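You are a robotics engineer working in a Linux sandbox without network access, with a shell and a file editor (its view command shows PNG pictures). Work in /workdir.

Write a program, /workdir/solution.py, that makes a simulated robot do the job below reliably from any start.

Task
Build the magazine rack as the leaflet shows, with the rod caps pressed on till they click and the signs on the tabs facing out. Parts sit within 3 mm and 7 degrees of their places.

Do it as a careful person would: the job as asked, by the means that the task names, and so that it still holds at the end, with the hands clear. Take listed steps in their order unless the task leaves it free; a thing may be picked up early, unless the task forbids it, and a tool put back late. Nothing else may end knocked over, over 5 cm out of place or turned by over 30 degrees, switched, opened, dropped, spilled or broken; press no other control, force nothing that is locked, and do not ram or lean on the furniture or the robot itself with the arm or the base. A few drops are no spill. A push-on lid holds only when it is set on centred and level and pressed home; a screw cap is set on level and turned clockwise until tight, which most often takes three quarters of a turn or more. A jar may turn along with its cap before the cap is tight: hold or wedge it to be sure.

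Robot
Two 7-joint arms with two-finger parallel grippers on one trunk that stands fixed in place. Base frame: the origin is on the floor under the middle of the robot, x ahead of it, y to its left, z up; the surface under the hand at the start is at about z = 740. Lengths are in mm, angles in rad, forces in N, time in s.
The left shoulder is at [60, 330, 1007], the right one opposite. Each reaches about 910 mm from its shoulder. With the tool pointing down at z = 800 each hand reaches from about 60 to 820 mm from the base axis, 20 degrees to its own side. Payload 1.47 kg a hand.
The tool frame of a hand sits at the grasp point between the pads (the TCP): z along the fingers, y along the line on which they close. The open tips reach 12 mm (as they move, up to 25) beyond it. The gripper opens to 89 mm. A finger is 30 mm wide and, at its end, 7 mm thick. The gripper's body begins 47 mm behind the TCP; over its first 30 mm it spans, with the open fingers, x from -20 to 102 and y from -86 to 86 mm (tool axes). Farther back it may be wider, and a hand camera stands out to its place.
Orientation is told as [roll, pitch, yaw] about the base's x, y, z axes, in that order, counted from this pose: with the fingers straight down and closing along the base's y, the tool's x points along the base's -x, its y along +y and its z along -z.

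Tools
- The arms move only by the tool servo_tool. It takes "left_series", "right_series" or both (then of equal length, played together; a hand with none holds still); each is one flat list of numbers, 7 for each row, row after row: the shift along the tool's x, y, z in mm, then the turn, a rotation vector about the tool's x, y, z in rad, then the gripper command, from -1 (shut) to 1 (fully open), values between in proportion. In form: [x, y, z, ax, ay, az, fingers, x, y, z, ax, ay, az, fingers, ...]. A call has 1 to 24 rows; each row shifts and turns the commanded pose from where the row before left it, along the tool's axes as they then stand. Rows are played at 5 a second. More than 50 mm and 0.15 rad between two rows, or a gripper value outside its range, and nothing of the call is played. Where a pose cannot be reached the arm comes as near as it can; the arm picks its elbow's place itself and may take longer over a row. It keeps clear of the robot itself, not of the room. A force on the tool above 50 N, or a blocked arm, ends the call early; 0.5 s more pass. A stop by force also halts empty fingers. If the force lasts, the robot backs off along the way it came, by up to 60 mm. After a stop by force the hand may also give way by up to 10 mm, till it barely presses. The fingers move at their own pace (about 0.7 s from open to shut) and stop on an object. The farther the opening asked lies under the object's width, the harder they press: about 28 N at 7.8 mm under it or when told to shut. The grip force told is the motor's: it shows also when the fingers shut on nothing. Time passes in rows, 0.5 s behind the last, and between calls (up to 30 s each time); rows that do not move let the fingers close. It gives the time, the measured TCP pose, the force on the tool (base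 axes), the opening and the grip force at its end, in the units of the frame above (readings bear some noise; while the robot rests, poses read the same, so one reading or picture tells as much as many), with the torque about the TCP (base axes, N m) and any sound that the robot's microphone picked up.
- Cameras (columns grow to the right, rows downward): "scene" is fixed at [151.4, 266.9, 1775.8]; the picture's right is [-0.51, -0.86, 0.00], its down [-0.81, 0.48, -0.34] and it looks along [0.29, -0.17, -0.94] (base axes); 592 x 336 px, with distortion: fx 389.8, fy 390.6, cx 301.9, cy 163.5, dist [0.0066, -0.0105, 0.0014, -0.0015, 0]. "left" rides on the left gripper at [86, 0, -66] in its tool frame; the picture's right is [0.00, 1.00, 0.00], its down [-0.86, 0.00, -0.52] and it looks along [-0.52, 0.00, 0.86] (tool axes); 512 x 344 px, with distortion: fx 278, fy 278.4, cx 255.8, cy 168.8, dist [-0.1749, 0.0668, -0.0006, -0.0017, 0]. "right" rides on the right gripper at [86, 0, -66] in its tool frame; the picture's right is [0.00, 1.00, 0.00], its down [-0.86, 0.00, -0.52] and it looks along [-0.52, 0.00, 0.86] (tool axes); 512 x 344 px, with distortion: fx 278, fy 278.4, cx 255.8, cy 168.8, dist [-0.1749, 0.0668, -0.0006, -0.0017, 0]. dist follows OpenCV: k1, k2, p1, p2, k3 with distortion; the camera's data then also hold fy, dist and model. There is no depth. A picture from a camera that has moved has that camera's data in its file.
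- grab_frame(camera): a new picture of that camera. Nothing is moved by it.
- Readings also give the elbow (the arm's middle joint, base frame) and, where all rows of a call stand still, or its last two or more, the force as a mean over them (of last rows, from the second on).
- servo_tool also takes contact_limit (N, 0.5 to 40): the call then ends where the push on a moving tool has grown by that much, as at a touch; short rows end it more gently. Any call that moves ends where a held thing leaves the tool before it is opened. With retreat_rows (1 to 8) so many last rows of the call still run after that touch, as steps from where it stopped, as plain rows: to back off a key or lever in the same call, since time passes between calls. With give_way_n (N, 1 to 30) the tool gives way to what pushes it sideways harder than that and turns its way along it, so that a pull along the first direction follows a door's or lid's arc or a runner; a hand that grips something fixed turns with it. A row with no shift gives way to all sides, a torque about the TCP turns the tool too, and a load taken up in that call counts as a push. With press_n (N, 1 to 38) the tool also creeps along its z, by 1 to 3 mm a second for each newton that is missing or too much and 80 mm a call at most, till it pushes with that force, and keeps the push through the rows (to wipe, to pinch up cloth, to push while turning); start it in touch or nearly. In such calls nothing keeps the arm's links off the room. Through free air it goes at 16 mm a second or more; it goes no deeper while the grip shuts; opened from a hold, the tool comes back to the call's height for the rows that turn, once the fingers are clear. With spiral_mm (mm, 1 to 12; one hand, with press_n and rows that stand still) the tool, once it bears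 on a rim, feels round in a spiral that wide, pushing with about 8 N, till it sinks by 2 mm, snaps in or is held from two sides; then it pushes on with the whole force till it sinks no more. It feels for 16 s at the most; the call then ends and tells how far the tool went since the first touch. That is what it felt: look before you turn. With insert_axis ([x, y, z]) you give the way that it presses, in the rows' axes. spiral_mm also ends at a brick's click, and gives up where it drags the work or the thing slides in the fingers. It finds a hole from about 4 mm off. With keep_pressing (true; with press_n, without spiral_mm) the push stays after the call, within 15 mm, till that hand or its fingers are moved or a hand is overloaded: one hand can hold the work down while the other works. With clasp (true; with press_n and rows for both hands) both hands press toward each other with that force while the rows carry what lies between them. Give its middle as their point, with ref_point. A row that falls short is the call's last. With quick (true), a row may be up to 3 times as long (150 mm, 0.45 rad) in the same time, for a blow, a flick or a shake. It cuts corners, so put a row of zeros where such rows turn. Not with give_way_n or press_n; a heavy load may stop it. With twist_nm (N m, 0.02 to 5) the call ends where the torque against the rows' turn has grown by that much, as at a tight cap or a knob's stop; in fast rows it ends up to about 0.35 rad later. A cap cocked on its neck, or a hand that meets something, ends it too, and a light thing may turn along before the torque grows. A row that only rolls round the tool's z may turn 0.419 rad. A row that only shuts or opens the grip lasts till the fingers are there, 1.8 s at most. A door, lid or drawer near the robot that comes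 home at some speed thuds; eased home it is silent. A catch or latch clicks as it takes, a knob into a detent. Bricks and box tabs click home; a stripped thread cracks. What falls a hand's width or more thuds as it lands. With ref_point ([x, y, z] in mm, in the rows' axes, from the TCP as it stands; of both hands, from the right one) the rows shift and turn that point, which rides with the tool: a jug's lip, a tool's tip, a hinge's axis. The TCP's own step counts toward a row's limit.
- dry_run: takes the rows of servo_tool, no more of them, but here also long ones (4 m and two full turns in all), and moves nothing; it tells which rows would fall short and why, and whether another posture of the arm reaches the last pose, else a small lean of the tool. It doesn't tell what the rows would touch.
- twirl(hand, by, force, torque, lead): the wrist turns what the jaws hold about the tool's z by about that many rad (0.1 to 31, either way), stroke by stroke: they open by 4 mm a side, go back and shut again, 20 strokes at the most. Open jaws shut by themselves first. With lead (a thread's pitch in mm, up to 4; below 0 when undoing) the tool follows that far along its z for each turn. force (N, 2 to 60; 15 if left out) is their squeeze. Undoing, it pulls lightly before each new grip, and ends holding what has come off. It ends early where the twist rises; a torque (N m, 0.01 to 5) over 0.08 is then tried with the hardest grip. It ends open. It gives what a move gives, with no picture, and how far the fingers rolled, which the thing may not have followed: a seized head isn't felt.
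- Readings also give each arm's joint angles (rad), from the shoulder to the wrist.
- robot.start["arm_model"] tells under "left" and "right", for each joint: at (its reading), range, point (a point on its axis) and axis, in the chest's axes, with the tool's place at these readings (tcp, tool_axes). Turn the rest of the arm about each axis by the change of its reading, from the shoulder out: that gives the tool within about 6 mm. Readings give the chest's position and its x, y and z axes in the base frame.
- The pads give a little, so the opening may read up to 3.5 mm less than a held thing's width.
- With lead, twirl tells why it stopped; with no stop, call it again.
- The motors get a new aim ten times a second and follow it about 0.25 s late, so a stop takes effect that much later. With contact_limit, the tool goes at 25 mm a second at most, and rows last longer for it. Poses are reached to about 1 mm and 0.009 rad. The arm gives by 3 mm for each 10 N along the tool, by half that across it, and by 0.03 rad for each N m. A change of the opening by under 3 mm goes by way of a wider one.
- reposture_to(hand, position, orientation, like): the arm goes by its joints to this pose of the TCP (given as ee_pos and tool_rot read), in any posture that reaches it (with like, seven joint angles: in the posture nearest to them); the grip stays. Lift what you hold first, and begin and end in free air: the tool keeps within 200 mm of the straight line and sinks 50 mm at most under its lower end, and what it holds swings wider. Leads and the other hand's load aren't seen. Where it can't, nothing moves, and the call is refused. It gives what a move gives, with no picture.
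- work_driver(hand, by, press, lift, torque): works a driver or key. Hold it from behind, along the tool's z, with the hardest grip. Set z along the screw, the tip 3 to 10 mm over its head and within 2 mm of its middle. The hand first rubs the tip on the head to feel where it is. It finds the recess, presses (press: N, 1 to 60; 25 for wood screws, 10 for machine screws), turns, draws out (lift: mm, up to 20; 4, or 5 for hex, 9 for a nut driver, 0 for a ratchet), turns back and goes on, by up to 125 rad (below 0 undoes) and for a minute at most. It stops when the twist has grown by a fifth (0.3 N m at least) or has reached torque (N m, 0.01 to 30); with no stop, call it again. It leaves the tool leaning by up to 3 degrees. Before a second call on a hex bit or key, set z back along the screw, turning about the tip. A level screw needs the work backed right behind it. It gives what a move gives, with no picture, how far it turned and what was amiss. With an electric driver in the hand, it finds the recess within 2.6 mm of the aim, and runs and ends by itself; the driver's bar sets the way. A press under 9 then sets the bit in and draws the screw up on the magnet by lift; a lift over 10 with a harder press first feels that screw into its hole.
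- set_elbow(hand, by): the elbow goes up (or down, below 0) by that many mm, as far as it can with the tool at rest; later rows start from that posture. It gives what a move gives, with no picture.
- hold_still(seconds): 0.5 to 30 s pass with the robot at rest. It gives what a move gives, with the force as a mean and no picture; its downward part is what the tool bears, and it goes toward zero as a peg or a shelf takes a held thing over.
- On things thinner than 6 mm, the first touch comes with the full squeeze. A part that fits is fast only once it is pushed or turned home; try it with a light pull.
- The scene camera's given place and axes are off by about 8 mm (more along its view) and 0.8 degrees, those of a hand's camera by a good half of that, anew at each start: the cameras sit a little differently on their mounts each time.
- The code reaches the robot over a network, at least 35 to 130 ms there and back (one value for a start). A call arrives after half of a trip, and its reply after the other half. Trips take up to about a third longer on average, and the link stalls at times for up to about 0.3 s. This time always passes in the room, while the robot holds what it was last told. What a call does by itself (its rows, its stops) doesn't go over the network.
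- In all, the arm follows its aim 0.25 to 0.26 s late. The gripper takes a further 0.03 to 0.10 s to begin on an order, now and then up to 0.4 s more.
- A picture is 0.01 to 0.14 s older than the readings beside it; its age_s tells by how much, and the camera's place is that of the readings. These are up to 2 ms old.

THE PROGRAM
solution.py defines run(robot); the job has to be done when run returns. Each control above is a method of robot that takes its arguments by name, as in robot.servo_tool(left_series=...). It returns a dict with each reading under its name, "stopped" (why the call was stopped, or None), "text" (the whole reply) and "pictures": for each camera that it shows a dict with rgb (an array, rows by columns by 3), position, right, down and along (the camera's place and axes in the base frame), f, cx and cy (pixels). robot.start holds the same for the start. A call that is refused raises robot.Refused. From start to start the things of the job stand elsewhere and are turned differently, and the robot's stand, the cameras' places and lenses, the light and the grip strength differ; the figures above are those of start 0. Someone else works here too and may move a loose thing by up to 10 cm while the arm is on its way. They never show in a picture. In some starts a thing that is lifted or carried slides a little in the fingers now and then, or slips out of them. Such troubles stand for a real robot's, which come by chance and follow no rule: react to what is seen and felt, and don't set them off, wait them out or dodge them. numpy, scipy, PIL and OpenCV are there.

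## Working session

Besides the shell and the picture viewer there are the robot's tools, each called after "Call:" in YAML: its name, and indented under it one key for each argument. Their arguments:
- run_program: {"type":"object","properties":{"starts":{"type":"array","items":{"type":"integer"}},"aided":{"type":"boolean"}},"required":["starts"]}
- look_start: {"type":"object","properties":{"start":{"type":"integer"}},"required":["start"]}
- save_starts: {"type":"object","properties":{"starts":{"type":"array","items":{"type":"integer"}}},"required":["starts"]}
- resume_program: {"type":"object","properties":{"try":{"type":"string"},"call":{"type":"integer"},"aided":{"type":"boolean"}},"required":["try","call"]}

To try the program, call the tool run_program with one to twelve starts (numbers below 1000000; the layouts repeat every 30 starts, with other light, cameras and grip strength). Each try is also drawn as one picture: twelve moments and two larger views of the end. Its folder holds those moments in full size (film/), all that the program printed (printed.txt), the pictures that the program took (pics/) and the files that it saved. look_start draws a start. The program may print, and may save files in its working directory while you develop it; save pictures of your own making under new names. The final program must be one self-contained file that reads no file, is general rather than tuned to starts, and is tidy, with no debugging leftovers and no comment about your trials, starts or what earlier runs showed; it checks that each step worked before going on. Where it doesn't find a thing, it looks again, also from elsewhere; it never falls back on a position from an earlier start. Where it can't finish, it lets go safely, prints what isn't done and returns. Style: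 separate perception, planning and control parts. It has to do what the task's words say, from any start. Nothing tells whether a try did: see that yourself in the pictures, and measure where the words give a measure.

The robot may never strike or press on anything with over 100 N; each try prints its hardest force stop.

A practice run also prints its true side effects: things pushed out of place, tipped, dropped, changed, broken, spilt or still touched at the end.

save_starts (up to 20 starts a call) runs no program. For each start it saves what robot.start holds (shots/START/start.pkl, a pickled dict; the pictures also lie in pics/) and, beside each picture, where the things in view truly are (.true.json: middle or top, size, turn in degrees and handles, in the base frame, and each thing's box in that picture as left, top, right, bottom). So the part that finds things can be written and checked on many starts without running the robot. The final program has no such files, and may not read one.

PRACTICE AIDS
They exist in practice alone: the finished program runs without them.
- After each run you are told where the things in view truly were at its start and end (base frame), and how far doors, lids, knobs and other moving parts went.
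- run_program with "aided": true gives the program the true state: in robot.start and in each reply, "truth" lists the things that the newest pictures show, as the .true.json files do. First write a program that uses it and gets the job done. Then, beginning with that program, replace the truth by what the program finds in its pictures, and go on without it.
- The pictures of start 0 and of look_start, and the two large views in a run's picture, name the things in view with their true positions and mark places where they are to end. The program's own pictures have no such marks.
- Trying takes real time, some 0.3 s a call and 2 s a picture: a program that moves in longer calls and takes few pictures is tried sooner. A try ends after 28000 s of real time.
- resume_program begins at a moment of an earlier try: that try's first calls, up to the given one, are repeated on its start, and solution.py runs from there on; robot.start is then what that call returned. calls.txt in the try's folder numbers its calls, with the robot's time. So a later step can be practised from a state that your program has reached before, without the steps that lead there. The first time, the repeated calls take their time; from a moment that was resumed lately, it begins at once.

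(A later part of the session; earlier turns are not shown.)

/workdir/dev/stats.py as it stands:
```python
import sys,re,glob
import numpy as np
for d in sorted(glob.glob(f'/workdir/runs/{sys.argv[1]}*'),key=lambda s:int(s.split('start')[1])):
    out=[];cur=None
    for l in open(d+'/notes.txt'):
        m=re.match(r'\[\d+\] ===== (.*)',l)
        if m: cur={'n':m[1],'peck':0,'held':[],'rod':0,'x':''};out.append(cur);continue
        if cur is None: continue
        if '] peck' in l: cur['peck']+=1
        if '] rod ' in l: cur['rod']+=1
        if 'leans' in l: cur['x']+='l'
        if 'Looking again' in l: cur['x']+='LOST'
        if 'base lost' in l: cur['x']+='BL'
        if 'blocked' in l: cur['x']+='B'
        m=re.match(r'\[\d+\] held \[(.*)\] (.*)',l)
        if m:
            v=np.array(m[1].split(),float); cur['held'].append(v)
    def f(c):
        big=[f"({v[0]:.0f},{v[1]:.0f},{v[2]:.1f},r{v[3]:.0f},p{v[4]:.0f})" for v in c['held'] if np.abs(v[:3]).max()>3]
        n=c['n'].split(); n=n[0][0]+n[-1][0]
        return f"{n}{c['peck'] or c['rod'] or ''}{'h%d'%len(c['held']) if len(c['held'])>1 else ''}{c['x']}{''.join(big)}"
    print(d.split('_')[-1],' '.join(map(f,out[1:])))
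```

Call:
run_program:
  starts: [16,17,18,19,21,22,23,24,26,27,28,29]

```text
start 16: the program ran to its end; ended at 750 s after 519 calls; force stops 0; side effects: none; picture: runs/024_start16/film.png
truly, at the start (base frame, mm): end board middle [415.0, 417.0, 829.0], turned -90.0 degrees; divider middle [415.0, 465.0, 811.0], turned -90.0 degrees; divider middle [415.0, 369.0, 811.0], turned -90.0 degrees; divider middle [415.0, 273.0, 811.0], turned -90.0 degrees; end board middle [415.0, 321.0, 829.0], turned -90.0 degrees; tie rod middle [466.0, -155.0, 767.0], turned 0.0 degrees; tie rod middle [536.0, -155.0, 767.0], turned 0.0 degrees; season tab middle [305.0, -181.0, 769.0], turned -90.0 degrees; season tab middle [305.0, -55.0, 769.0], turned -90.0 degrees; season tab middle [305.0, -244.0, 769.0], turned -90.0 degrees; season tab middle [305.0, -118.0, 769.0], turned -90.0 degrees; rod cap middle [390.0, -109.0, 760.0], turned -90.0 degrees; rod cap middle [390.0, -189.0, 760.0], turned -90.0 degrees; rack base middle [415.0, 110.0, 759.0], turned -90.0 degrees; rack project board middle [415.0, 110.0, 754.0], turned -90.0 degrees; rack leaflet middle [782.0, 148.0, 873.0], turned -81.0 degrees
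truly, at the end (base frame, mm): end board middle [428.0, 26.0, 839.0], turned -90.0 degrees; divider middle [428.0, 68.0, 821.0], turned -90.0 degrees; divider middle [427.0, 152.0, 821.0], turned -90.0 degrees; divider middle [428.0, 110.0, 821.0], turned -90.0 degrees; end board middle [427.0, 194.0, 839.0], turned -90.0 degrees; tie rod middle [316.0, 108.0, 843.0], turned 0.0 degrees; tie rod middle [539.0, 109.0, 843.0], turned 0.0 degrees; season tab middle [281.0, 173.0, 779.0], turned -90.0 degrees; season tab middle [281.0, 131.0, 779.0], turned -90.0 degrees; season tab middle [281.0, 89.0, 779.0], turned -90.0 degrees; season tab middle [281.0, 47.0, 779.0], turned -90.0 degrees; rack base middle [415.0, 110.0, 759.0], turned -90.0 degrees; rack project board middle [415.0, 110.0, 754.0], turned -90.0 degrees
The rack is built.

start 17: the program ran to its end; ended at 758 s after 522 calls; force stops 0; side effects: none; picture: runs/024_start17/film.png
truly, at the start (base frame, mm): end board middle [415.0, 417.0, 829.0], turned -90.0 degrees; divider middle [415.0, 465.0, 811.0], turned -90.0 degrees; divider middle [415.0, 369.0, 811.0], turned -90.0 degrees; divider middle [415.0, 273.0, 811.0], turned -90.0 degrees; end board middle [415.0, 321.0, 829.0], turned -90.0 degrees; tie rod middle [465.0, -155.0, 767.0], turned 0.0 degrees; tie rod middle [535.0, -155.0, 767.0], turned 0.0 degrees; season tab middle [305.0, -181.0, 769.0], turned -90.0 degrees; season tab middle [305.0, -55.0, 769.0], turned -90.0 degrees; season tab middle [305.0, -244.0, 769.0], turned -90.0 degrees; season tab middle [305.0, -118.0, 769.0], turned -90.0 degrees; rod cap middle [390.0, -109.0, 760.0], turned -90.0 degrees; rod cap middle [390.0, -189.0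, 760.0], turned -90.0 degrees; rack base middle [415.0, 110.0, 759.0], turned -90.0 degrees; rack project board middle [415.0, 110.0, 754.0], turned -90.0 degrees; rack leaflet middle [761.0, 85.0, 873.0], turned -103.0 degrees
truly, at the end (base frame, mm): end board middle [426.0, 194.0, 839.0], turned -90.0 degrees; divider middle [427.0, 68.0, 821.0], turned -90.0 degrees; divider middle [426.0, 152.0, 821.0], turned -90.0 degrees; divider middle [427.0, 110.0, 821.0], turned -90.0 degrees; end board middle [427.0, 26.0, 839.0], turned -90.0 degrees; tie rod middle [538.0, 108.0, 843.0], turned 0.0 degrees; tie rod middle [315.0, 107.0, 843.0], turned 0.0 degrees; season tab middle [281.0, 130.0, 779.0], turned -90.0 degrees; season tab middle [281.0, 88.0, 779.0], turned -90.0 degrees; season tab middle [336.0, -121.0, 751.0], turned -100.0 degrees; rack base middle [415.0, 110.0, 759.0], turned -90.0 degrees; rack project board middle [415.0, 110.0, 754.0], turned -90.0 degrees
Looking again, since the blue tab has left the fingers
Stopped at: blue tab, since the blue tab could not be taken.
Not done: blue tab

start 18: the program ran to its end; ended at 506 s after 359 calls; force stops 0; side effects: none; picture: runs/024_start18/film.png
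truly, at the start (base frame, mm): end board middle [415.0, 417.0, 829.0], turned -90.0 degrees; divider middle [415.0, 465.0, 811.0], turned -90.0 degrees; divider middle [415.0, 369.0, 811.0], turned -90.0 degrees; divider middle [415.0, 273.0, 811.0], turned -90.0 degrees; end board middle [415.0, 321.0, 829.0], turned -90.0 degrees; tie rod middle [465.0, -155.0, 767.0], turned 0.0 degrees; tie rod middle [535.0, -155.0, 767.0], turned 0.0 degrees; season tab middle [305.0, -181.0, 769.0], turned -90.0 degrees; season tab middle [305.0, -55.0, 769.0], turned -90.0 degrees; season tab middle [305.0, -244.0, 769.0], turned -90.0 degrees; season tab middle [305.0, -118.0, 769.0], turned -90.0 degrees; rod cap middle [390.0, -109.0, 760.0], turned -90.0 degrees; rod cap middle [390.0, -189.0, 760.0], turned -90.0 degrees; rack base middle [415.0, 110.0, 759.0], turned -90.0 degrees; rack project board middle [415.0, 110.0, 754.0], turned -90.0 degrees; rack leaflet middle [758.0, 171.0, 873.0], turned -78.0 degrees
truly, at the end (base frame, mm): end board middle [426.0, 26.0, 839.0], turned -90.0 degrees; divider middle [426.0, 68.0, 821.0], turned -90.0 degrees; divider middle [426.0, 110.0, 821.0], turned -90.0 degrees; divider middle [427.0, 152.0, 821.0], turned -90.0 degrees; end board middle [427.0, 194.0, 839.0], turned -90.0 degrees; tie rod middle [538.0, 107.0, 843.0], turned 0.0 degrees; tie rod middle [315.0, 107.0, 843.0], turned 0.0 degrees; season tab middle [305.0, -181.0, 769.0], turned -90.0 degrees; season tab middle [305.0, -55.0, 769.0], turned -90.0 degrees; season tab middle [305.0, -244.0, 769.0], turned -90.0 degrees; season tab middle [305.0, -118.0, 769.0], turned -90.0 degrees; rod cap middle [539.0, 210.0, 843.0], turned 179.0 degrees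; rod cap middle [315.0, 210.0, 843.0], turned 179.0 degrees; rack base middle [415.0, 110.0, 759.0], turned -90.0 degrees; rack project board middle [415.0, 110.0, 754.0], turned -90.0 degrees; rack leaflet middle [758.0, 171.0, 873.0], turned -78.0 degrees
Stopped at: setting the boards straight, since a cap does not sit on its rod.
Not done: setting the boards straight, green tab, pink tab, yellow tab, blue tab

start 19: the program ran to its end; ended at 653 s after 431 calls; force stops 0; side effects: none; picture: runs/024_start19/film.png
truly, at the start (base frame, mm): end board middle [415.0, 467.0, 829.0], turned -90.0 degrees; divider middle [415.0, 515.0, 811.0], turned -90.0 degrees; divider middle [415.0, 419.0, 811.0], turned -90.0 degrees; divider middle [415.0, 323.0, 811.0], turned -90.0 degrees; end board middle [415.0, 371.0, 829.0], turned -90.0 degrees; tie rod middle [466.0, -105.0, 767.0], turned 0.0 degrees; tie rod middle [536.0, -105.0, 767.0], turned 0.0 degrees; season tab middle [305.0, -131.0, 769.0], turned -90.0 degrees; season tab middle [305.0, -5.0, 769.0], turned -90.0 degrees; season tab middle [305.0, -194.0, 769.0], turned -90.0 degrees; season tab middle [305.0, -68.0, 769.0], turned -90.0 degrees; rod cap middle [390.0, -59.0, 760.0], turned -90.0 degrees; rod cap middle [390.0, -139.0, 760.0], turned -90.0 degrees; rack base middle [415.0, 160.0, 759.0], turned -90.0 degrees; rack project board middle [415.0, 160.0, 754.0], turned -90.0 degrees
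truly, at the end (base frame, mm): end board middle [426.0, 244.0, 839.0], turned -90.0 degrees; divider middle [427.0, 118.0, 821.0], turned -90.0 degrees; divider middle [427.0, 160.0, 821.0], turned -90.0 degrees; divider middle [427.0, 202.0, 821.0], turned -90.0 degrees; end board middle [426.0, 76.0, 839.0], turned -90.0 degrees; tie rod middle [538.0, 158.0, 843.0], turned 0.0 degrees; tie rod middle [314.0, 158.0, 843.0], turned 0.0 degrees; season tab middle [281.0, 223.0, 779.0], turned -90.0 degrees; season tab middle [280.0, 181.0, 779.0], turned -90.0 degrees; season tab middle [281.0, 139.0, 779.0], turned -90.0 degrees; season tab middle [281.0, 97.0, 779.0], turned -90.0 degrees; rod cap middle [314.0, 261.0, 843.0], turned 180.0 degrees; rack base middle [415.0, 160.0, 759.0], turned -90.0 degrees; rack project board middle [415.0, 160.0, 754.0], turned -90.0 degrees
The rack is built.

start 21: the program ran to its end; ended at 253 s after 173 calls; force stops 0; side effects: none; picture: runs/024_start21/film.png
truly, at the start (base frame, mm): end board middle [415.0, 417.0, 829.0], turned -90.0 degrees; divider middle [415.0, 465.0, 811.0], turned -90.0 degrees; divider middle [415.0, 369.0, 811.0], turned -90.0 degrees; divider middle [415.0, 273.0, 811.0], turned -90.0 degrees; end board middle [415.0, 321.0, 829.0], turned -90.0 degrees; tie rod middle [465.0, -155.0, 767.0], turned 0.0 degrees; tie rod middle [535.0, -155.0, 767.0], turned 0.0 degrees; season tab middle [305.0, -181.0, 769.0], turned -90.0 degrees; season tab middle [305.0, -55.0, 769.0], turned -90.0 degrees; season tab middle [305.0, -244.0, 769.0], turned -90.0 degrees; season tab middle [305.0, -118.0, 769.0], turned -90.0 degrees; rod cap middle [390.0, -109.0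, 760.0], turned -90.0 degrees; rod cap middle [390.0, -189.0, 760.0], turned -90.0 degrees; rack base middle [415.0, 110.0, 759.0], turned -90.0 degrees; rack project board middle [415.0, 110.0, 754.0], turned -90.0 degrees; rack leaflet middle [777.0, 82.0, 873.0], turned -72.0 degrees
truly, at the end (base frame, mm): end board middle [428.0, 279.0, 770.0], turned 90.0 degrees; divider middle [426.0, 68.0, 821.0], turned -90.0 degrees; divider middle [426.0, 152.0, 821.0], turned -90.0 degrees; divider middle [426.0, 110.0, 821.0], turned -90.0 degrees; end board middle [426.0, 26.0, 839.0], turned -90.0 degrees; tie rod middle [465.0, -155.0, 767.0], turned 0.0 degrees; tie rod middle [535.0, -155.0, 767.0], turned 0.0 degrees; season tab middle [305.0, -181.0, 769.0], turned -90.0 degrees; season tab middle [305.0, -55.0, 769.0], turned -90.0 degrees; season tab middle [305.0, -244.0, 769.0], turned -90.0 degrees; season tab middle [305.0, -118.0, 769.0], turned -90.0 degrees; rod cap middle [390.0, -109.0, 760.0], turned -90.0 degrees; rod cap middle [390.0, -189.0, 760.0], turned -90.0 degrees; rack base middle [415.0, 110.0, 759.0], turned -90.0 degrees; rack project board middle [415.0, 110.0, 754.0], turned -90.0 degrees
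Looking again, since the end board has left the fingers
Stopped at: end board 2, since no end board is to be seen.
Not done: end board 2, near rod, far rod, near cap, far cap, setting the boards straight, green tab, pink tab, yellow tab, blue tab

start 22: the program ran to its end; ended at 720 s after 458 calls; force stops 0; side effects: none; picture: runs/024_start22/film.png
truly, at the start (base frame, mm): end board middle [415.0, 417.0, 829.0], turned -90.0 degrees; divider middle [415.0, 465.0, 811.0], turned -90.0 degrees; divider middle [415.0, 369.0, 811.0], turned -90.0 degrees; divider middle [415.0, 273.0, 811.0], turned -90.0 degrees; end board middle [415.0, 321.0, 829.0], turned -90.0 degrees; tie rod middle [466.0, -155.0, 767.0], turned 0.0 degrees; tie rod middle [536.0, -155.0, 767.0], turned 0.0 degrees; season tab middle [305.0, -181.0, 769.0], turned -90.0 degrees; season tab middle [305.0, -55.0, 769.0], turned -90.0 degrees; season tab middle [305.0, -244.0, 769.0], turned -90.0 degrees; season tab middle [305.0, -118.0, 769.0], turned -90.0 degrees; rod cap middle [390.0, -109.0, 760.0], turned -90.0 degrees; rod cap middle [390.0, -189.0, 760.0], turned -90.0 degrees; rack base middle [415.0, 110.0, 759.0], turned -90.0 degrees; rack project board middle [415.0, 110.0, 754.0], turned -90.0 degrees; rack leaflet middle [737.0, 204.0, 873.0], turned -87.0 degrees
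truly, at the end (base frame, mm): end board middle [427.0, 194.0, 839.0], turned -90.0 degrees; divider middle [427.0, 68.0, 821.0], turned -90.0 degrees; divider middle [427.0, 110.0, 821.0], turned -90.0 degrees; divider middle [427.0, 152.0, 821.0], turned -90.0 degrees; end board middle [427.0, 26.0, 839.0], turned -90.0 degrees; tie rod middle [539.0, 108.0, 843.0], turned 0.0 degrees; tie rod middle [315.0, 108.0, 843.0], turned 0.0 degrees; season tab middle [281.0, 173.0, 779.0], turned -90.0 degrees; season tab middle [281.0, 131.0, 779.0], turned -90.0 degrees; season tab middle [281.0, 89.0, 779.0], turned -90.0 degrees; season tab middle [281.0, 47.0, 779.0], turned -90.0 degrees; rod cap middle [315.0, 211.0, 843.0], turned 177.0 degrees; rod cap middle [538.0, 211.0, 843.0], turned 0.0 degrees; rack base middle [415.0, 110.0, 759.0], turned -90.0 degrees; rack project board middle [415.0, 110.0, 754.0], turned -90.0 degrees
The rack is built.

start 23: the program ran to its end; ended at 737 s after 497 calls; force stops 0; side effects: none; picture: runs/024_start23/film.png
truly, at the start (base frame, mm): end board middle [465.0, 317.0, 829.0], turned -90.0 degrees; divider middle [465.0, 365.0, 811.0], turned -90.0 degrees; divider middle [465.0, 269.0, 811.0], turned -90.0 degrees; divider middle [465.0, 173.0, 811.0], turned -90.0 degrees; end board middle [465.0, 221.0, 829.0], turned -90.0 degrees; tie rod middle [516.0, -255.0, 767.0], turned 0.0 degrees; tie rod middle [586.0, -255.0, 767.0], turned 0.0 degrees; season tab middle [355.0, -281.0, 769.0], turned -90.0 degrees; season tab middle [355.0, -155.0, 769.0], turned -90.0 degrees; season tab middle [355.0, -344.0, 769.0], turned -90.0 degrees; season tab middle [355.0, -218.0, 769.0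], turned -90.0 degrees; rod cap middle [440.0, -209.0, 760.0], turned -90.0 degrees; rod cap middle [440.0, -289.0, 760.0], turned -90.0 degrees; rack base middle [465.0, 10.0, 759.0], turned -90.0 degrees; rack project board middle [465.0, 10.0, 754.0], turned -90.0 degrees; rack leaflet middle [787.0, 20.0, 873.0], turned -99.0 degrees
truly, at the end (base frame, mm): end board middle [477.0, 94.0, 839.0], turned -90.0 degrees; divider middle [477.0, -32.0, 821.0], turned -90.0 degrees; divider middle [477.0, 10.0, 821.0], turned -90.0 degrees; divider middle [477.0, 52.0, 821.0], turned -90.0 degrees; end board middle [477.0, -74.0, 839.0], turned -90.0 degrees; tie rod middle [589.0, 8.0, 843.0], turned 0.0 degrees; tie rod middle [365.0, 7.0, 843.0], turned 0.0 degrees; season tab middle [331.0, 73.0, 779.0], turned -90.0 degrees; season tab middle [331.0, 30.0, 779.0], turned -90.0 degrees; season tab middle [331.0, -11.0, 779.0], turned -90.0 degrees; season tab middle [331.0, -54.0, 779.0], turned -90.0 degrees; rod cap middle [364.0, 110.0, 843.0], turned 180.0 degrees; rack base middle [465.0, 10.0, 759.0], turned -90.0 degrees; rack project board middle [465.0, 10.0, 754.0], turned -90.0 degrees
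The rack is built.

start 24: the program ran to its end; ended at 752 s after 516 calls; force stops 0; side effects: none; picture: runs/024_start24/film.png
truly, at the start (base frame, mm): end board middle [415.0, 417.0, 829.0], turned -90.0 degrees; divider middle [415.0, 465.0, 811.0], turned -90.0 degrees; divider middle [415.0, 369.0, 811.0], turned -90.0 degrees; divider middle [415.0, 273.0, 811.0], turned -90.0 degrees; end board middle [415.0, 321.0, 829.0], turned -90.0 degrees; tie rod middle [466.0, -155.0, 767.0], turned 0.0 degrees; tie rod middle [536.0, -155.0, 767.0], turned 0.0 degrees; season tab middle [305.0, -181.0, 769.0], turned -90.0 degrees; season tab middle [305.0, -55.0, 769.0], turned -90.0 degrees; season tab middle [305.0, -244.0, 769.0], turned -90.0 degrees; season tab middle [305.0, -118.0, 769.0], turned -90.0 degrees; rod cap middle [390.0, -109.0, 760.0], turned -90.0 degrees; rod cap middle [390.0, -189.0, 760.0], turned -90.0 degrees; rack base middle [415.0, 110.0, 759.0], turned -90.0 degrees; rack project board middle [415.0, 110.0, 754.0], turned -90.0 degrees; rack leaflet middle [737.0, 172.0, 873.0], turned -88.0 degrees
truly, at the end (base frame, mm): end board middle [427.0, 194.0, 839.0], turned -90.0 degrees; divider middle [427.0, 110.0, 821.0], turned -90.0 degrees; divider middle [427.0, 152.0, 821.0], turned -90.0 degrees; divider middle [427.0, 68.0, 821.0], turned -90.0 degrees; end board middle [427.0, 26.0, 839.0], turned -90.0 degrees; tie rod middle [539.0, 107.0, 843.0], turned 0.0 degrees; tie rod middle [315.0, 108.0, 843.0], turned 0.0 degrees; season tab middle [281.0, 173.0, 779.0], turned -90.0 degrees; season tab middle [281.0, 131.0, 779.0], turned -90.0 degrees; season tab middle [281.0, 89.0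, 779.0], turned -90.0 degrees; season tab middle [281.0, 47.0, 779.0], turned -90.0 degrees; rack base middle [415.0, 110.0, 759.0], turned -90.0 degrees; rack project board middle [415.0, 110.0, 754.0], turned -90.0 degrees
Looking again, since the divider has left the fingers
Looking again, since the end board has left the fingers
The rack is built.

start 26: the program ran to its end; ended at 648 s after 441 calls; force stops 0; side effects: none; picture: runs/024_start26/film.png
truly, at the start (base frame, mm): end board middle [415.0, 417.0, 829.0], turned -90.0 degrees; divider middle [415.0, 465.0, 811.0], turned -90.0 degrees; divider middle [415.0, 369.0, 811.0], turned -90.0 degrees; divider middle [415.0, 273.0, 811.0], turned -90.0 degrees; end board middle [415.0, 321.0, 829.0], turned -90.0 degrees; tie rod middle [466.0, -155.0, 767.0], turned 0.0 degrees; tie rod middle [536.0, -155.0, 767.0], turned 0.0 degrees; season tab middle [305.0, -181.0, 769.0], turned -90.0 degrees; season tab middle [305.0, -55.0, 769.0], turned -90.0 degrees; season tab middle [305.0, -244.0, 769.0], turned -90.0 degrees; season tab middle [305.0, -118.0, 769.0], turned -90.0 degrees; rod cap middle [390.0, -109.0, 760.0], turned -90.0 degrees; rod cap middle [390.0, -189.0, 760.0], turned -90.0 degrees; rack base middle [415.0, 110.0, 759.0], turned -90.0 degrees; rack project board middle [415.0, 110.0, 754.0], turned -90.0 degrees
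truly, at the end (base frame, mm): end board middle [426.0, 194.0, 839.0], turned -90.0 degrees; divider middle [427.0, 68.0, 821.0], turned -90.0 degrees; divider middle [427.0, 110.0, 821.0], turned -90.0 degrees; divider middle [427.0, 152.0, 821.0], turned -90.0 degrees; end board middle [427.0, 26.0, 839.0], turned -90.0 degrees; tie rod middle [539.0, 108.0, 843.0], turned 0.0 degrees; tie rod middle [315.0, 108.0, 843.0], turned 0.0 degrees; season tab middle [281.0, 173.0, 779.0], turned -90.0 degrees; season tab middle [281.0, 131.0, 779.0], turned -90.0 degrees; season tab middle [281.0, 89.0, 779.0], turned -90.0 degrees; season tab middle [281.0, 47.0, 779.0], turned -90.0 degrees; rod cap middle [538.0, 211.0, 843.0], turned 1.0 degrees; rack base middle [415.0, 110.0, 759.0], turned -90.0 degrees; rack project board middle [415.0, 110.0, 754.0], turned -90.0 degrees
The rack is built.

start 27: the program ran to its end; ended at 687 s after 453 calls; force stops 0; side effects: none; picture: runs/024_start27/film.png
truly, at the start (base frame, mm): end board middle [515.0, 467.0, 829.0], turned -90.0 degrees; divider middle [515.0, 515.0, 811.0], turned -90.0 degrees; divider middle [515.0, 419.0, 811.0], turned -90.0 degrees; divider middle [515.0, 323.0, 811.0], turned -90.0 degrees; end board middle [515.0, 371.0, 829.0], turned -90.0 degrees; tie rod middle [565.0, -105.0, 767.0], turned 0.0 degrees; tie rod middle [635.0, -105.0, 767.0], turned 0.0 degrees; season tab middle [405.0, -131.0, 769.0], turned -90.0 degrees; season tab middle [405.0, -5.0, 769.0], turned -90.0 degrees; season tab middle [405.0, -194.0, 769.0], turned -90.0 degrees; season tab middle [405.0, -68.0, 769.0], turned -90.0 degrees; rod cap middle [490.0, -59.0, 760.0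], turned -90.0 degrees; rod cap middle [490.0, -139.0, 760.0], turned -90.0 degrees; rack base middle [515.0, 160.0, 759.0], turned -90.0 degrees; rack project board middle [515.0, 160.0, 754.0], turned -90.0 degrees
truly, at the end (base frame, mm): end board middle [527.0, 76.0, 839.0], turned -90.0 degrees; divider middle [527.0, 118.0, 821.0], turned -90.0 degrees; divider middle [527.0, 202.0, 821.0], turned -90.0 degrees; divider middle [527.0, 160.0, 821.0], turned -90.0 degrees; end board middle [527.0, 244.0, 839.0], turned -90.0 degrees; tie rod middle [639.0, 157.0, 843.0], turned 0.0 degrees; tie rod middle [415.0, 157.0, 843.0], turned 0.0 degrees; season tab middle [381.0, 223.0, 779.0], turned -90.0 degrees; season tab middle [381.0, 181.0, 779.0], turned -90.0 degrees; season tab middle [381.0, 139.0, 779.0], turned -90.0 degrees; season tab middle [381.0, 96.0, 779.0], turned -90.0 degrees; rod cap middle [415.0, 260.0, 843.0], turned 2.0 degrees; rack base middle [515.0, 160.0, 759.0], turned -90.0 degrees; rack project board middle [515.0, 160.0, 754.0], turned -90.0 degrees
The rack is built.

start 28: the program ran to its end; ended at 594 s after 420 calls; force stops 1, the hardest at 52 N; side effects: rack end1 is still touched; rack end2 is still touched; rack cap1 is still touched; picture: runs/024_start28/film.png
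truly, at the start (base frame, mm): end board middle [465.0, 367.0, 829.0], turned -90.0 degrees; divider middle [465.0, 415.0, 811.0], turned -90.0 degrees; divider middle [465.0, 319.0, 811.0], turned -90.0 degrees; divider middle [465.0, 223.0, 811.0], turned -90.0 degrees; end board middle [465.0, 271.0, 829.0], turned -90.0 degrees; tie rod middle [516.0, -205.0, 767.0], turned 0.0 degrees; tie rod middle [586.0, -205.0, 767.0], turned 0.0 degrees; season tab middle [355.0, -231.0, 769.0], turned -90.0 degrees; season tab middle [355.0, -105.0, 769.0], turned -90.0 degrees; season tab middle [355.0, -294.0, 769.0], turned -90.0 degrees; season tab middle [355.0, -168.0, 769.0], turned -90.0 degrees; rod cap middle [440.0, -159.0, 760.0], turned -90.0 degrees; rod cap middle [440.0, -239.0, 760.0], turned -90.0 degrees; rack base middle [465.0, 60.0, 759.0], turned -90.0 degrees; rack project board middle [465.0, 60.0, 754.0], turned -90.0 degrees; rack leaflet middle [825.0, 102.0, 873.0], turned -74.0 degrees
truly, at the end (base frame, mm): end board middle [464.0, 91.0, 919.0], turned -93.0 degrees; divider middle [470.0, -16.0, 857.0], turned -93.0 degrees; divider middle [471.0, 60.0, 889.0], turned -93.0 degrees; divider middle [471.0, 22.0, 873.0], turned -93.0 degrees; end board middle [468.0, -56.0, 859.0], turned -92.0 degrees; tie rod middle [569.0, -1.0, 926.0], turned -92.0 degrees; tie rod middle [358.0, 26.0, 859.0], turned -100.0 degrees; season tab middle [355.0, -294.0, 769.0], turned -90.0 degrees; rod cap middle [560.0, 85.0, 982.0], turned -67.0 degrees; rack base middle [473.0, 50.0, 780.0], turned -93.0 degrees; rack project board middle [465.0, 60.0, 754.0], turned -90.0 degrees; rack leaflet middle [825.0, 102.0, 873.0], turned -74.0 degrees
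Stopped at: far cap, since the cap does not click.
Not done: far cap, setting the boards straight, green tab, pink tab, yellow tab, blue tab
The left hand is not clear, since the left hand did not get through: stopped in row 8 (left hand): the force on the tool passed its limit at 52 N (the readings are from after the stop); the commanded pose is now the measured one
The right hand is not clear, since the right hand did not get through: out of reach

start 29: the program ran to its end; ended at 241 s after 167 calls; force stops 0; side effects: none; picture: runs/024_start29/film.png
truly, at the start (base frame, mm): end board middle [465.0, 517.0, 829.0], turned -90.0 degrees; divider middle [465.0, 565.0, 811.0], turned -90.0 degrees; divider middle [465.0, 469.0, 811.0], turned -90.0 degrees; divider middle [465.0, 373.0, 811.0], turned -90.0 degrees; end board middle [465.0, 421.0, 829.0], turned -90.0 degrees; tie rod middle [515.0, -55.0, 767.0], turned 0.0 degrees; tie rod middle [585.0, -55.0, 767.0], turned 0.0 degrees; season tab middle [355.0, -81.0, 769.0], turned -90.0 degrees; season tab middle [355.0, 45.0, 769.0], turned -90.0 degrees; season tab middle [355.0, -144.0, 769.0], turned -90.0 degrees; season tab middle [355.0, -18.0, 769.0], turned -90.0 degrees; rod cap middle [440.0, -9.0, 760.0], turned -90.0 degrees; rod cap middle [440.0, -89.0, 760.0], turned -90.0 degrees; rack base middle [465.0, 210.0, 759.0], turned -90.0 degrees; rack project board middle [465.0, 210.0, 754.0], turned -90.0 degrees
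truly, at the end (base frame, mm): end board middle [465.0, 517.0, 829.0], turned -90.0 degrees; divider middle [476.0, 210.0, 821.0], turned -90.0 degrees; divider middle [462.0, 128.0, 772.0], turned 103.0 degrees; divider middle [477.0, 252.0, 821.0], turned -90.0 degrees; end board middle [465.0, 421.0, 829.0], turned -90.0 degrees; tie rod middle [515.0, -55.0, 767.0], turned 0.0 degrees; tie rod middle [585.0, -55.0, 767.0], turned 0.0 degrees; season tab middle [355.0, -81.0, 769.0], turned -90.0 degrees; season tab middle [355.0, 45.0, 769.0], turned -90.0 degrees; season tab middle [355.0, -144.0, 769.0], turned -90.0 degrees; season tab middle [355.0, -18.0, 769.0], turned -90.0 degrees; rod cap middle [440.0, -9.0, 760.0], turned -90.0 degrees; rod cap middle [440.0, -89.0, 760.0], turned -90.0 degrees; rack base middle [465.0, 210.0, 759.0], turned -90.0 degrees; rack project board middle [465.0, 210.0, 754.0], turned -90.0 degrees; rack leaflet middle [817.0, 266.0, 873.0], turned -78.0 degrees
Looking again, since the divider has left the fingers
Stopped at: divider 3, since no divider is to be seen.
Not done: divider 3, end board 1, end board 2, near rod, far rod, near cap, far cap, setting the boards straight, green tab, pink tab, yellow tab, blue tab
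```

```bash
cd /workdir && python3 dev/stats.py 024; for s in 18 28; do echo "--- $s"; grep -n -A60 "===== near cap" runs/024_start$s/notes.txt | cut -c1-220 | tail -70; done
```

```text
start16 d111h2 d25 d33 e12 e23 nr1ll fr1llll ncl fch2ll ssl gt1 pt5 yt3 bt4h2
start17 d13 d23 d31 e14h2 e23 nr1ll fr1ll ncll fcl ssllll gt8 pt6h2 yt2 btLOST
start18 d13 d24 d31 e12 e23 nr1lllll fr1ll ncll fcl ssl
start19 d11 d21 d33 e11 e22 nr1lll fr1ll ncl fcl ssl gt1 pt3 yt1 bt2
start21 d11 d23 d31 e15 e2LOST(2,-0,-15.5,r0,p-5)
start22 d14 d23 d32 e12 e26 nr1ll fr1llll ncl fcl ssl gt1 pt1 yt1 bt5
start23 d12 d21 d31 e11 e22 nr1llll fr1llll ncll fcll sslll gt3 pt2 yt1 bt1
start24 d11 d21 d32LOST e16h2LOST e22 nr1lll fr1llll ncll fcl ssl gt2 pt2 yt2 bt3
start26 d18 d21 d31 e11 e24 nr1ll fr1ll ncl fcl ssl gt5 pt1 yt2 bt1
start27 d11 d21 d31 e13 e22 nr1lllll fr1lll ncl fcl ssl gt1 pt2 yt2 bt1
start28 d17 d22 d37h2(-4,0,1.5,r-0,p2) e16 e25 nr1lll fr1llll ncl fch4
start29 d11 d217h5LOST(-5,0,-3.7,r-0,p3)(-5,0,-6.3,r-1,p2)(-1,0,-4.4,r-1,p0) d3
--- 18
102:[261] ===== near cap
103-[264] cand [ 389.88 -120.92  759.77    0.79    0.03   -0.08] 0.98
104-[264] cand [ 389.63 -202.16  759.5     0.23    0.03   -0.35] 1.0
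105-[264] cand [300.53 -75.67 759.66   0.23   0.02   0.55] 0.34
106-[266] close rod cap [ -24.73 -311.41   -9.03    0.23   -0.      0.16] 0.98
107-[270] grip 0 30.0 [-1.48  0.39  0.84  0.07  0.09 -0.13]
108-[273] grip 1 30.1 [-1.48  0.39  0.84  0.19  0.09 -0.13]
109-[276] grip 2 22.2 [-1.16  0.59 -1.23  0.19  0.09 -0.13]
110-[280] base [-0.14 -0.07 -0.11] 0.97
111-[280] head [ 0.03 -7.41 -0.65  0.   -0.   -0.02] 0.97
112-[287]    carried [-0.49  1.05  1.09 -1.64 -0.01 -0.72] 0.91 [-0.65  0.36  1.33 -6.38 -0.17 -1.38] 0.94
113-[287] held [-0.49  1.05  1.09 -1.64 -0.01 -0.72] 0.91
114-[291] False [ 0.49  2.45 -0.37  0.18  0.39 -0.06] [-1.8, 1.1, 2.1] [0.4, -1.4, 3.2] [-0.45 -0.13  0.61] 
115-[292] False [-0.21  0.87  0.21  0.24  0.39 -0.06] [-3.7, 5.3, 1.9] [-1.6, -5.3, 6.3] [-0.25  0.07  0.61] snap
116-[298]   leans [(-2, 8.4), (-1, 0.2), (0, 0.1), (1, 0.2), (2, -0.1)]
117-[307]   leans [(-2, 1.5), (-1, 0.2), (0, 0.1), (1, 0.3), (2, -0.0)]
118-[310] ===== far cap
119-[313] close rod cap [ -24.79 -231.03   -8.68    0.78    0.01   -0.47] 0.95
120-[317] grip 0 29.5 [ 1.37  0.02  0.9  -0.14 -0.18  0.04]
121-[320] grip 1 29.1 [ 1.27 -0.08  0.92 -0.14 -0.18  0.04]
122-[323] grip 2 22.0 [ 0.06  0.23 -1.55  0.09 -0.    0.04]
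123-[327] base [-0.11  0.2  -0.14] 1.0
124-[327] head [-0.59 -0.67 -0.93  0.    0.   -0.05] 0.97
125-[334]    carried [ 0.03  0.65  0.93 -1.61  0.02  1.25] 0.94 [ 0.15 -0.21  1.27 -7.96  0.3   1.7 ] 0.91
126-[334] held [ 0.03  0.65  0.93 -1.61  0.02  1.25] 0.94
127-[338] False [ 0.11  1.33 -0.36 -0.03 -0.04 -0.17] [-0.5, 1.9, 0.4] [0.2, -1.8, -1.1] [-0.54  0.03  1.63] 
128-[339] False [ 0.29  0.43  0.04 -0.03 -0.04  0.06] [0.1, 3.3, 0.6] [-0.7, -3.0, 0.4] [-0.67  0.01  1.71] snap
129-[345]   leans [(-2, 0.2), (-1, 0.2), (0, 0.1), (1, 0.2), (2, -0.1)]
130-[348] ===== setting the boards straight
131-[351] base [-0.12  0.21 -0.15] 0.97
132-[357]   leans [(-2, 0.9), (-1, 0.5), (0, 0.4), (1, 0.4), (2, 0.0)]
133-[357]   rod -1 [-0.23 -0.26  0.09] 1.0 [-0.31 -0.77  0.04] 0.35
134-[357] Stopped at: setting the boards straight, since a cap does not sit on its rod.
--- 28
121:[299] ===== near cap
122-[302] cand [ 439.88 -170.89  759.88    0.8     0.04    0.19] 0.93
123-[302] cand [ 439.74 -251.94  759.65    0.3     0.04    0.2 ] 0.98
124-[302] cand [ 345.14 -120.65  759.65   -0.02    0.04  -12.01] 0.32
125-[304] close rod cap [ -25.02 -311.23   -8.96    0.26   -0.      0.78] 0.85
126-[308] grip 0 21.8 [-0.97  0.53 -0.84  0.12 -0.09 -0.08]
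127-[312] base [-0.11  0.23 -0.02] 1.0
128-[312] head [ 0.32 -5.38 -0.81  0.   -0.   -0.02] 1.0
129-[319]    carried [ 0.07  1.5   1.51 -0.75 -0.   -0.57] 0.97 [ 0.06  1.36  1.55 -1.6  -0.02 -0.57] 0.97
130-[319] held [ 0.07  1.5   1.51 -0.75 -0.   -0.57] 0.97
131-[323] True [ 1.71  6.4  -0.58 -0.21 -0.04  0.18] [-1.6, 0.4, 1.2] [-0.1, -0.8, 1.1] [ 0.43 -4.59  0.12] 
132-[324] True [ 1.19  5.58 -0.64  0.02  0.08 -0.06] [-0.6, 2.9, 2.4] [-1.2, -3.1, -0.2] [ 0.13 -4.5   0.2 ] 
133-[325] True [ 1.35  3.93 -0.61 -0.1   0.13 -0.13] [-1.7, 2.1, 2.5] [0.6, -1.9, 0.5] [-0.07 -2.    0.2 ] 
134-[326] True [ 1.13  2.08 -0.64  0.02  0.19 -0.14] [-2.5, 2.2, 2.6] [0.3, -2.6, 0.7] [ 0.36 -1.    0.1 ] 
135-[327] True [ 1.01  1.48 -0.04  0.01  0.48 -0.17] [-5.3, 4.6, 5.2] [-0.9, -5.2, 1.3] [ 0.46 -0.2   0.09] snap
136-[333]   leans [(-2, 0.2), (-1, 0.2), (0, 0.3), (1, 0.3), (2, 0.2)]
137-[336] ===== far cap
138-[339] close rod cap [ -25.15 -231.05   -8.81    0.76   -0.      0.13] 0.92
139-[343] grip 0 21.9 [-0.81  0.61 -1.29 -0.2  -0.19  0.08]
140-[347] base [-0.51  0.18 -0.01] 1.0
141-[347] head [-0.1  -0.64 -0.68  0.    0.   -0.06] 0.93
142-[354]    carried [ 0.39  1.82  2.13  0.23 -0.    0.52] 0.79 [ 0.42  0.98  2.3  -4.67  0.08  0.7 ] 0.77
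143-[354] held [ 0.39  1.82  2.13  0.23 -0.    0.52] 0.79
144-[358] False [-0.23  1.23  0.31 -0.05 -0.04  0.07] [0.6, -0.8, -0.6] [-1.1, -0.3, 0.5] [-0.19 -0.67 -1.47] 
145-[359] False [-0.15  0.87 -0.22  0.07  0.07  0.17] [0.0, 2.1, -0.3] [-0.8, -2.8, -1.1] [ 0.04 -0.03 -1.57] 
146-[360] False [-0.05  0.27  0.88  0.07  0.07  0.17] [0.5, 2.7, -0.6] [-1.3, -3.0, -0.5] [ 0.72  1.63 -0.85] 
147-[361] False [ 0.43  0.25  0.71  0.3  -0.04  0.3 ] [0.2, 5.2, -0.1] [-1.9, -5.4, 1.1] [ 1.22  1.66 -1.1 ] 
148-[362] False [1.02 0.09 0.38 0.41 0.07 0.4 ] [-0.4, 7.6, -0.9] [-2.9, -7.3, 1.9] [ 1.14  1.73 -1.15] 
149-[363] False [ 0.12  0.32  0.76  0.47 -0.04  0.58] [1.3, 10.0, -0.1] [-3.3, -10.1, 0.8] [ 1.25  1.87 -1.15] 
150-[364] False [0.57 0.56 0.43 0.58 0.07 0.57] [-0.1, 11.8, -0.1] [-4.9, -11.7, 3.2] [ 1.6   2.16 -1.17] 
151-[365] False [ 0.42 -0.02  0.51  0.64  0.07  0.74] [-0.1, 13.6, 0.3] [-4.3, -13.2, 3.7] [ 2.    1.75 -1.47] 
152-[366] False [0.26 0.56 0.64 0.87 0.07 0.85] [-0.2, 16.0, 0.8] [-5.9, -16.3, 2.8] [ 2.2   2.4  -1.47] 
153-[369]    carried [ 0.01  0.13  0.21 -0.5   0.    0.09] 0.83 [ 0.03 -0.48  0.24 -3.42  0.04  0.51] 0.83
154-[369] held [ 0.01  0.13  0.21 -0.5   0.    0.09] 0.83
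155-[373] False [-1.49  2.65  0.47 -0.03  0.07  0.09] [0.9, 0.8, -0.3] [-1.9, -0.5, -1.9] [1.04 0.86 0.5 ] 
156-[374] False [-1.67  1.59  0.33  0.09  0.07  0.14] [0.0, 3.2, -0.6] [-2.1, -2.5, -0.7] [1.09 1.06 0.3 ] 
157-[375] False [-1.07  0.41  0.22  0.14  0.07  0.14] [0.5, 4.2, 0.1] [-1.0, -2.9, -0.8] [1.42 1.67 0.03] 
158-[376] False [-0.87  1.41  0.12  0.14  0.07  0.14] [0.8, 5.4, -0.9] [-3.5, -5.3, 0.0] [ 1.92  2.76 -0.3 ] 
159-[377] False [-0.8   0.99 -0.15  0.37  0.07  0.37] [0.8, 6.8, -0.2] [-3.3, -9.1, 1.2] [ 1.82  2.43 -0.45] 
160-[378] False [-0.67  1.33 -0.38  0.49  0.06  0.49] [0.2, 9.2, -0.6] [-3.4, -9.5, 1.1] [ 2.27  2.81 -0.37] 
161-[379] False [-0.48  1.87 -0.32  0.6   0.12  0.54] [0.7, 10.9, -0.3] [-4.9, -11.4, 0.4] [ 2.15  3.37 -0.45] 
162-[380] False [-0.24  1.99 -0.33  0.66  0.12  0.65] [0.5, 12.8, -0.1] [-3.9, -12.5, 1.3] [ 2.05  3.56 -0.77] 
163-[381] False [ 0.09  1.93 -0.17  0.77  0.12  0.77] [-0.3, 14.8, 1.7] [-5.1, -14.6, 1.6] [ 2.75  3.63 -0.82] 
164-[382] False [ 0.31  2.27 -0.5   0.89  0.12  0.83] [-0.1, 16.0, 0.6] [-4.9, -16.5, 0.5] [ 2.7   4.08 -1.  ] 
165-[385]    carried [ 0.04  0.2   0.11  0.25 -0.    0.3 ] 0.9 [ 0.07 -0.17  0.12 -1.49  0.02  0.59] 0.86
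166-[385] held [ 0.04  0.2   0.11  0.25 -0.    0.3 ] 0.9
167-[389] False [-0.89  3.34 -0.03  0.23  0.07 -0.13] [-0.2, 1.1, -0.1] [-0.3, 0.1, -0.6] [0.89 0.9  0.38] 
168-[390] False [-0.78  2.94  0.06 -0.06  0.07 -0.07] [0.3, 1.6, 0.1] [-0.5, -2.2, -0.1] [1.34 2.3  0.38] 
169-[391] False [-0.15  2.34 -0.14 -0.06  0.07  0.04] [-0.5, 4.4, -1.2] [-0.4, -3.7, -1.1] [1.06 3.56 0.3 ] 
170-[392] False [-0.21  2.76  0.14 -0.    0.07  0.16] [0.2, 5.4, -1.0] [-1.2, -5.6, -0.2] [ 1.41  4.1  -0.12] 
171-[393] False [-0.17  3.04  0.07  0.23  0.13  0.38] [-0.4, 7.8, 0.2] [-3.1, -6.5, 0.1] [ 1.89  4.69 -0.75] 
172-[394] False [-0.29  3.48  0.44  0.34  0.07  0.56] [0.3, 10.3, -0.7] [-3.1, -10.7, 0.7] [ 1.67  5.03 -0.45] 
173-[395] False [0.26 2.92 0.11 0.46 0.18 0.54] [0.0, 10.8, -1.1] [-3.0, -11.4, 0.8] [ 1.87  4.6  -0.6 ] 
174-[396] False [ 0.14  3.12 -0.39  0.45  0.07  0.67] [-0.4, 13.2, -0.2] [-1.9, -13.2, -0.4] [ 1.52  4.84 -0.7 ] 
175-[397] False [ 0.73  3.14 -0.61  0.51  0.12  0.72] [-0.7, 14.2, 0.8] [-3.6, -15.1, 0.6] [ 1.75  4.83 -0.63] 
176-[398] False [ 0.66  3.18 -0.74  0.63  0.06  0.73] [0.1, 15.2, 0.2] [-3.2, -16.3, 0.9] [ 1.75  4.93 -0.63] 
177-[401]    carried [ 0.02  0.1   0.07 -0.46 -0.   -0.04] 0.83 [ 0.06 -0.75  0.16 -4.85  0.05  0.49] 0.8
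178-[401] held [ 0.02  0.1   0.07 -0.46 -0.   -0.04] 0.83
179-[405] False [-0.04  2.54  0.76  0.06 -0.05  0.13] [-0.2, 3.2, -0.6] [1.5, -3.4, -0.2] [0.11 1.93 0.63] 
180-[406] False [-0.13  1.6   0.62  0.23 -0.05  0.19] [-1.5, 3.3, -0.4] [0.0, -4.1, -1.1] [0.31 2.77 0.73] 
181-[407] False [ 0.62  2.64  0.38  0.34 -0.05  0.36] [-0.2, 5.7, -1.0] [-0.9, -5.8, -0.1] [0.62 3.97 0.63] 
```

```bash
cd /workdir && for s in 17 21 24 29; do echo "--- $s"; grep -B6 -A4 "Looking again" runs/024_start$s/notes.txt | cut -c1-200; grep -B1 "held thing left" runs/024_start$s/trace.txt | cut -c1-330; done
```

```text
--- 17
[473] pressed 2 True [ 0.72  0.7  -0.06] [-0.2, 0.1, 0.3]
[476] pressed 1 True [-0.42 -0.2  -0.24] [-0.2, 0.3, 1.1]
[477] ===== blue tab
[480] cand [ 305.11 -118.52  748.74    0.15    0.02   89.88] 0.95
[482] close blue tab [-110.18 -228.57  -20.42    0.13    0.01   87.29] 0.76
[486] grip 0 31.9 [-0.23 -1.96  0.83  0.1  -0.04  0.07]
[491] Looking again, since the blue tab has left the fingers
[493] cand [ 333.5  -122.72  748.86    0.05    0.03   80.89] 0.59
[495] cand [ 338.43 -120.39  748.8     0.07    0.03   80.95] 0.7
[497] close blue tab [ -69.49 -232.14  -20.14    0.06    0.     81.05] 0.0
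[501] cand [ 334.03 -122.8   748.83    0.09    0.03   80.2 ] 0.57
488 servo  t723.9 l n3 [298.8, -118.5, 815.5] [ -0.2 -12.9  -2.7] F[0.4, -0.3, -0.6] T[0.04, 0.01, -0.01] g31.9 e1269
489 servo  t726.4 l n19 [296.6, -69.3, 976.4] [  0.  -12.9  -1.5] F[1.1, -0.9, 0.9] T[-0.01, 0.16, -0.01] g0.0 e1304 stopped in row 10 (left hand): the held thing left the tool; the commanded pose is now the measured one
--- 21
[142] ===== end board 2
[145] close end board [ -0.92 306.85 -20.09   0.     0.    -0.05] 0.83
[149] grip 0 6.0 [ 0.15  0.53 -0.65  0.03 -0.01 -0.04]
[153] base [-0.02 -0.34 -0.03] 1.0
[153]    carried [-2.19 -0.17 -2.67 -0.06  1.18 -0.04] 0.2 [  2.34  -0.04 -15.49   0.    -4.7    0.01] 0.84
[153] held [  2.34  -0.04 -15.49   0.    -4.7    0.01] 0.84
[157] Looking again, since the end board has left the fingers
[165] cand [413.12 225.26 746.65   0.03  -0.01  -0.25] 0.26
[165] cand [402.86 240.97 749.14   0.03  -0.01   0.28] 0.12
[165] cand [377.97 398.51 752.13   0.03  -0.01  -0.16] 0.14
[165] cand [423.34 256.67 745.87   0.03  -0.01  -0.11] 0.19
154 servo  t234.3 l n5 [440.3, 192.2, 976.0] [  0.1  -4.7 180. ] F[0.3, -0.3, -0.6] T[-0.03, -0.03, 0.01] g6.0 e1302
155 servo  t235.7 l n1 [436.2, 192.8, 967.3] [  -0.2   -2.3 -180. ] F[0.2, 0.2, 0.7] T[-0.01, -0.01, 0.0] g0.1 e1305 stopped in row 1 (left hand): the held thing left the tool; the commanded pose is now the measured one
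--- 24
[72] level [-1.49  0.16 -5.46 -0.02 -0.27 -0.06] [0.0, 0.5, -1.2] [-0.04, -0.02, -0.02]
[73] level [-1.04 -0.04 -5.16 -0.02 -0.39 -0.11] [-0.7, 0.4, -1.6] [-0.01, 0.0, 0.0]
[74] seated [ 0.06 -0.25 -9.36 -0.02 -0.39 -0.11] [0.1, 0.5, 0.8] [0.0, -0.03, 0.0]
[77] ===== divider 3
[80] close divider [  1.19 163.19 -19.99  -0.     0.     0.04] 0.88
[84] grip 0 6.0 [-0.52  0.79 -0.   -0.13 -0.13 -0.2 ]
[87] Looking again, since the divider has left the fingers
[95] cand [415.81 273.32 749.87   0.02  -0.02   0.11] 0.96
[95] cand [342.26 302.34 748.34   0.02  -0.02  -0.47] 0.23
[95] cand [412.98 228.2  746.43   0.02  -0.02   0.09] 0.31
[95] cand [360.15 321.56 748.2    0.02  -0.02   3.08] 0.23
--
[127] cand [413.83 321.06 748.66   0.02  -0.02   0.03] 0.92
[127] cand [413.49 417.24 748.7    0.02  -0.02   0.02] 0.94
[127] cand [410.26 238.1  751.13   0.02  -0.02  -0.3 ] 0.26
[127] cand [416.7  273.64 750.62   0.02  -0.02  -0.01] 0.22
[129] close end board [ -1.15 306.87 -20.35  -0.     0.     0.07] 0.73
[133] grip 0 6.1 [-0.07  0.25 -0.62  0.16  0.1   0.06]
[136] Looking again, since the end board has left the fingers
[144] cand [414.39 320.97 749.09   0.02  -0.02   0.09] 0.95
[144] cand [412.29 416.84 749.22   0.02  -0.02   0.09] 0.93
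[144] cand [404.21 273.01 749.08   0.02  -0.02  -0.14] 0.22
[144] cand [405.37 237.34 749.37   0.02  -0.02  -0.49] 0.25
--- 29
[108] level [ 1.    1.41 -4.29  0.14  0.03 -0.3 ] [-2.0, 0.1, 0.5] [0.04, 0.05, 0.03]
[109] level [ 0.81  0.91 -2.99  0.14  0.54 -0.3 ] [-1.3, 0.1, 0.7] [0.0, 0.05, 0.02]
[110] seated [-0.72  0.64 -4.69 -0.08  0.32 -0.32] [-1.6, -0.1, 2.0] [0.06, 0.11, -0.05]
[113] base [-0.29  0.61  0.04] 1.0
[113]    carried [-0.93  0.17 -4.41 -0.54  0.33 -0.03] 0.91 [-0.93  0.2  -4.43 -0.55  0.34 -0.02] 0.91
[113] held [-0.93  0.17 -4.41 -0.54  0.33 -0.03] 0.91
[116] Looking again, since the divider has left the fingers
[123] cand [464.5  565.13 748.28  -0.03  -0.04   0.04] 0.89
[123] cand [458.9  330.28 748.41  -0.03  -0.04   0.13] 0.31
[123] cand [414.19 403.4  750.35  -0.03  -0.04  -0.04] 0.22
[123] cand [419.79 511.63 751.14  -0.03  -0.04   0.46] 0.29
113 grab_ {'camera': 'right'}
114 servo  t173.3 l n7 [476.9, 208.8, 1030.0] [  0.    4.3 180. ] F[0.4, -0.4, -2.2] T[0.03, 0.04, -0.03] g0.0 e1301 stopped in row 5 (left hand): the held thing left the tool; the commanded pose is now the measured one
```

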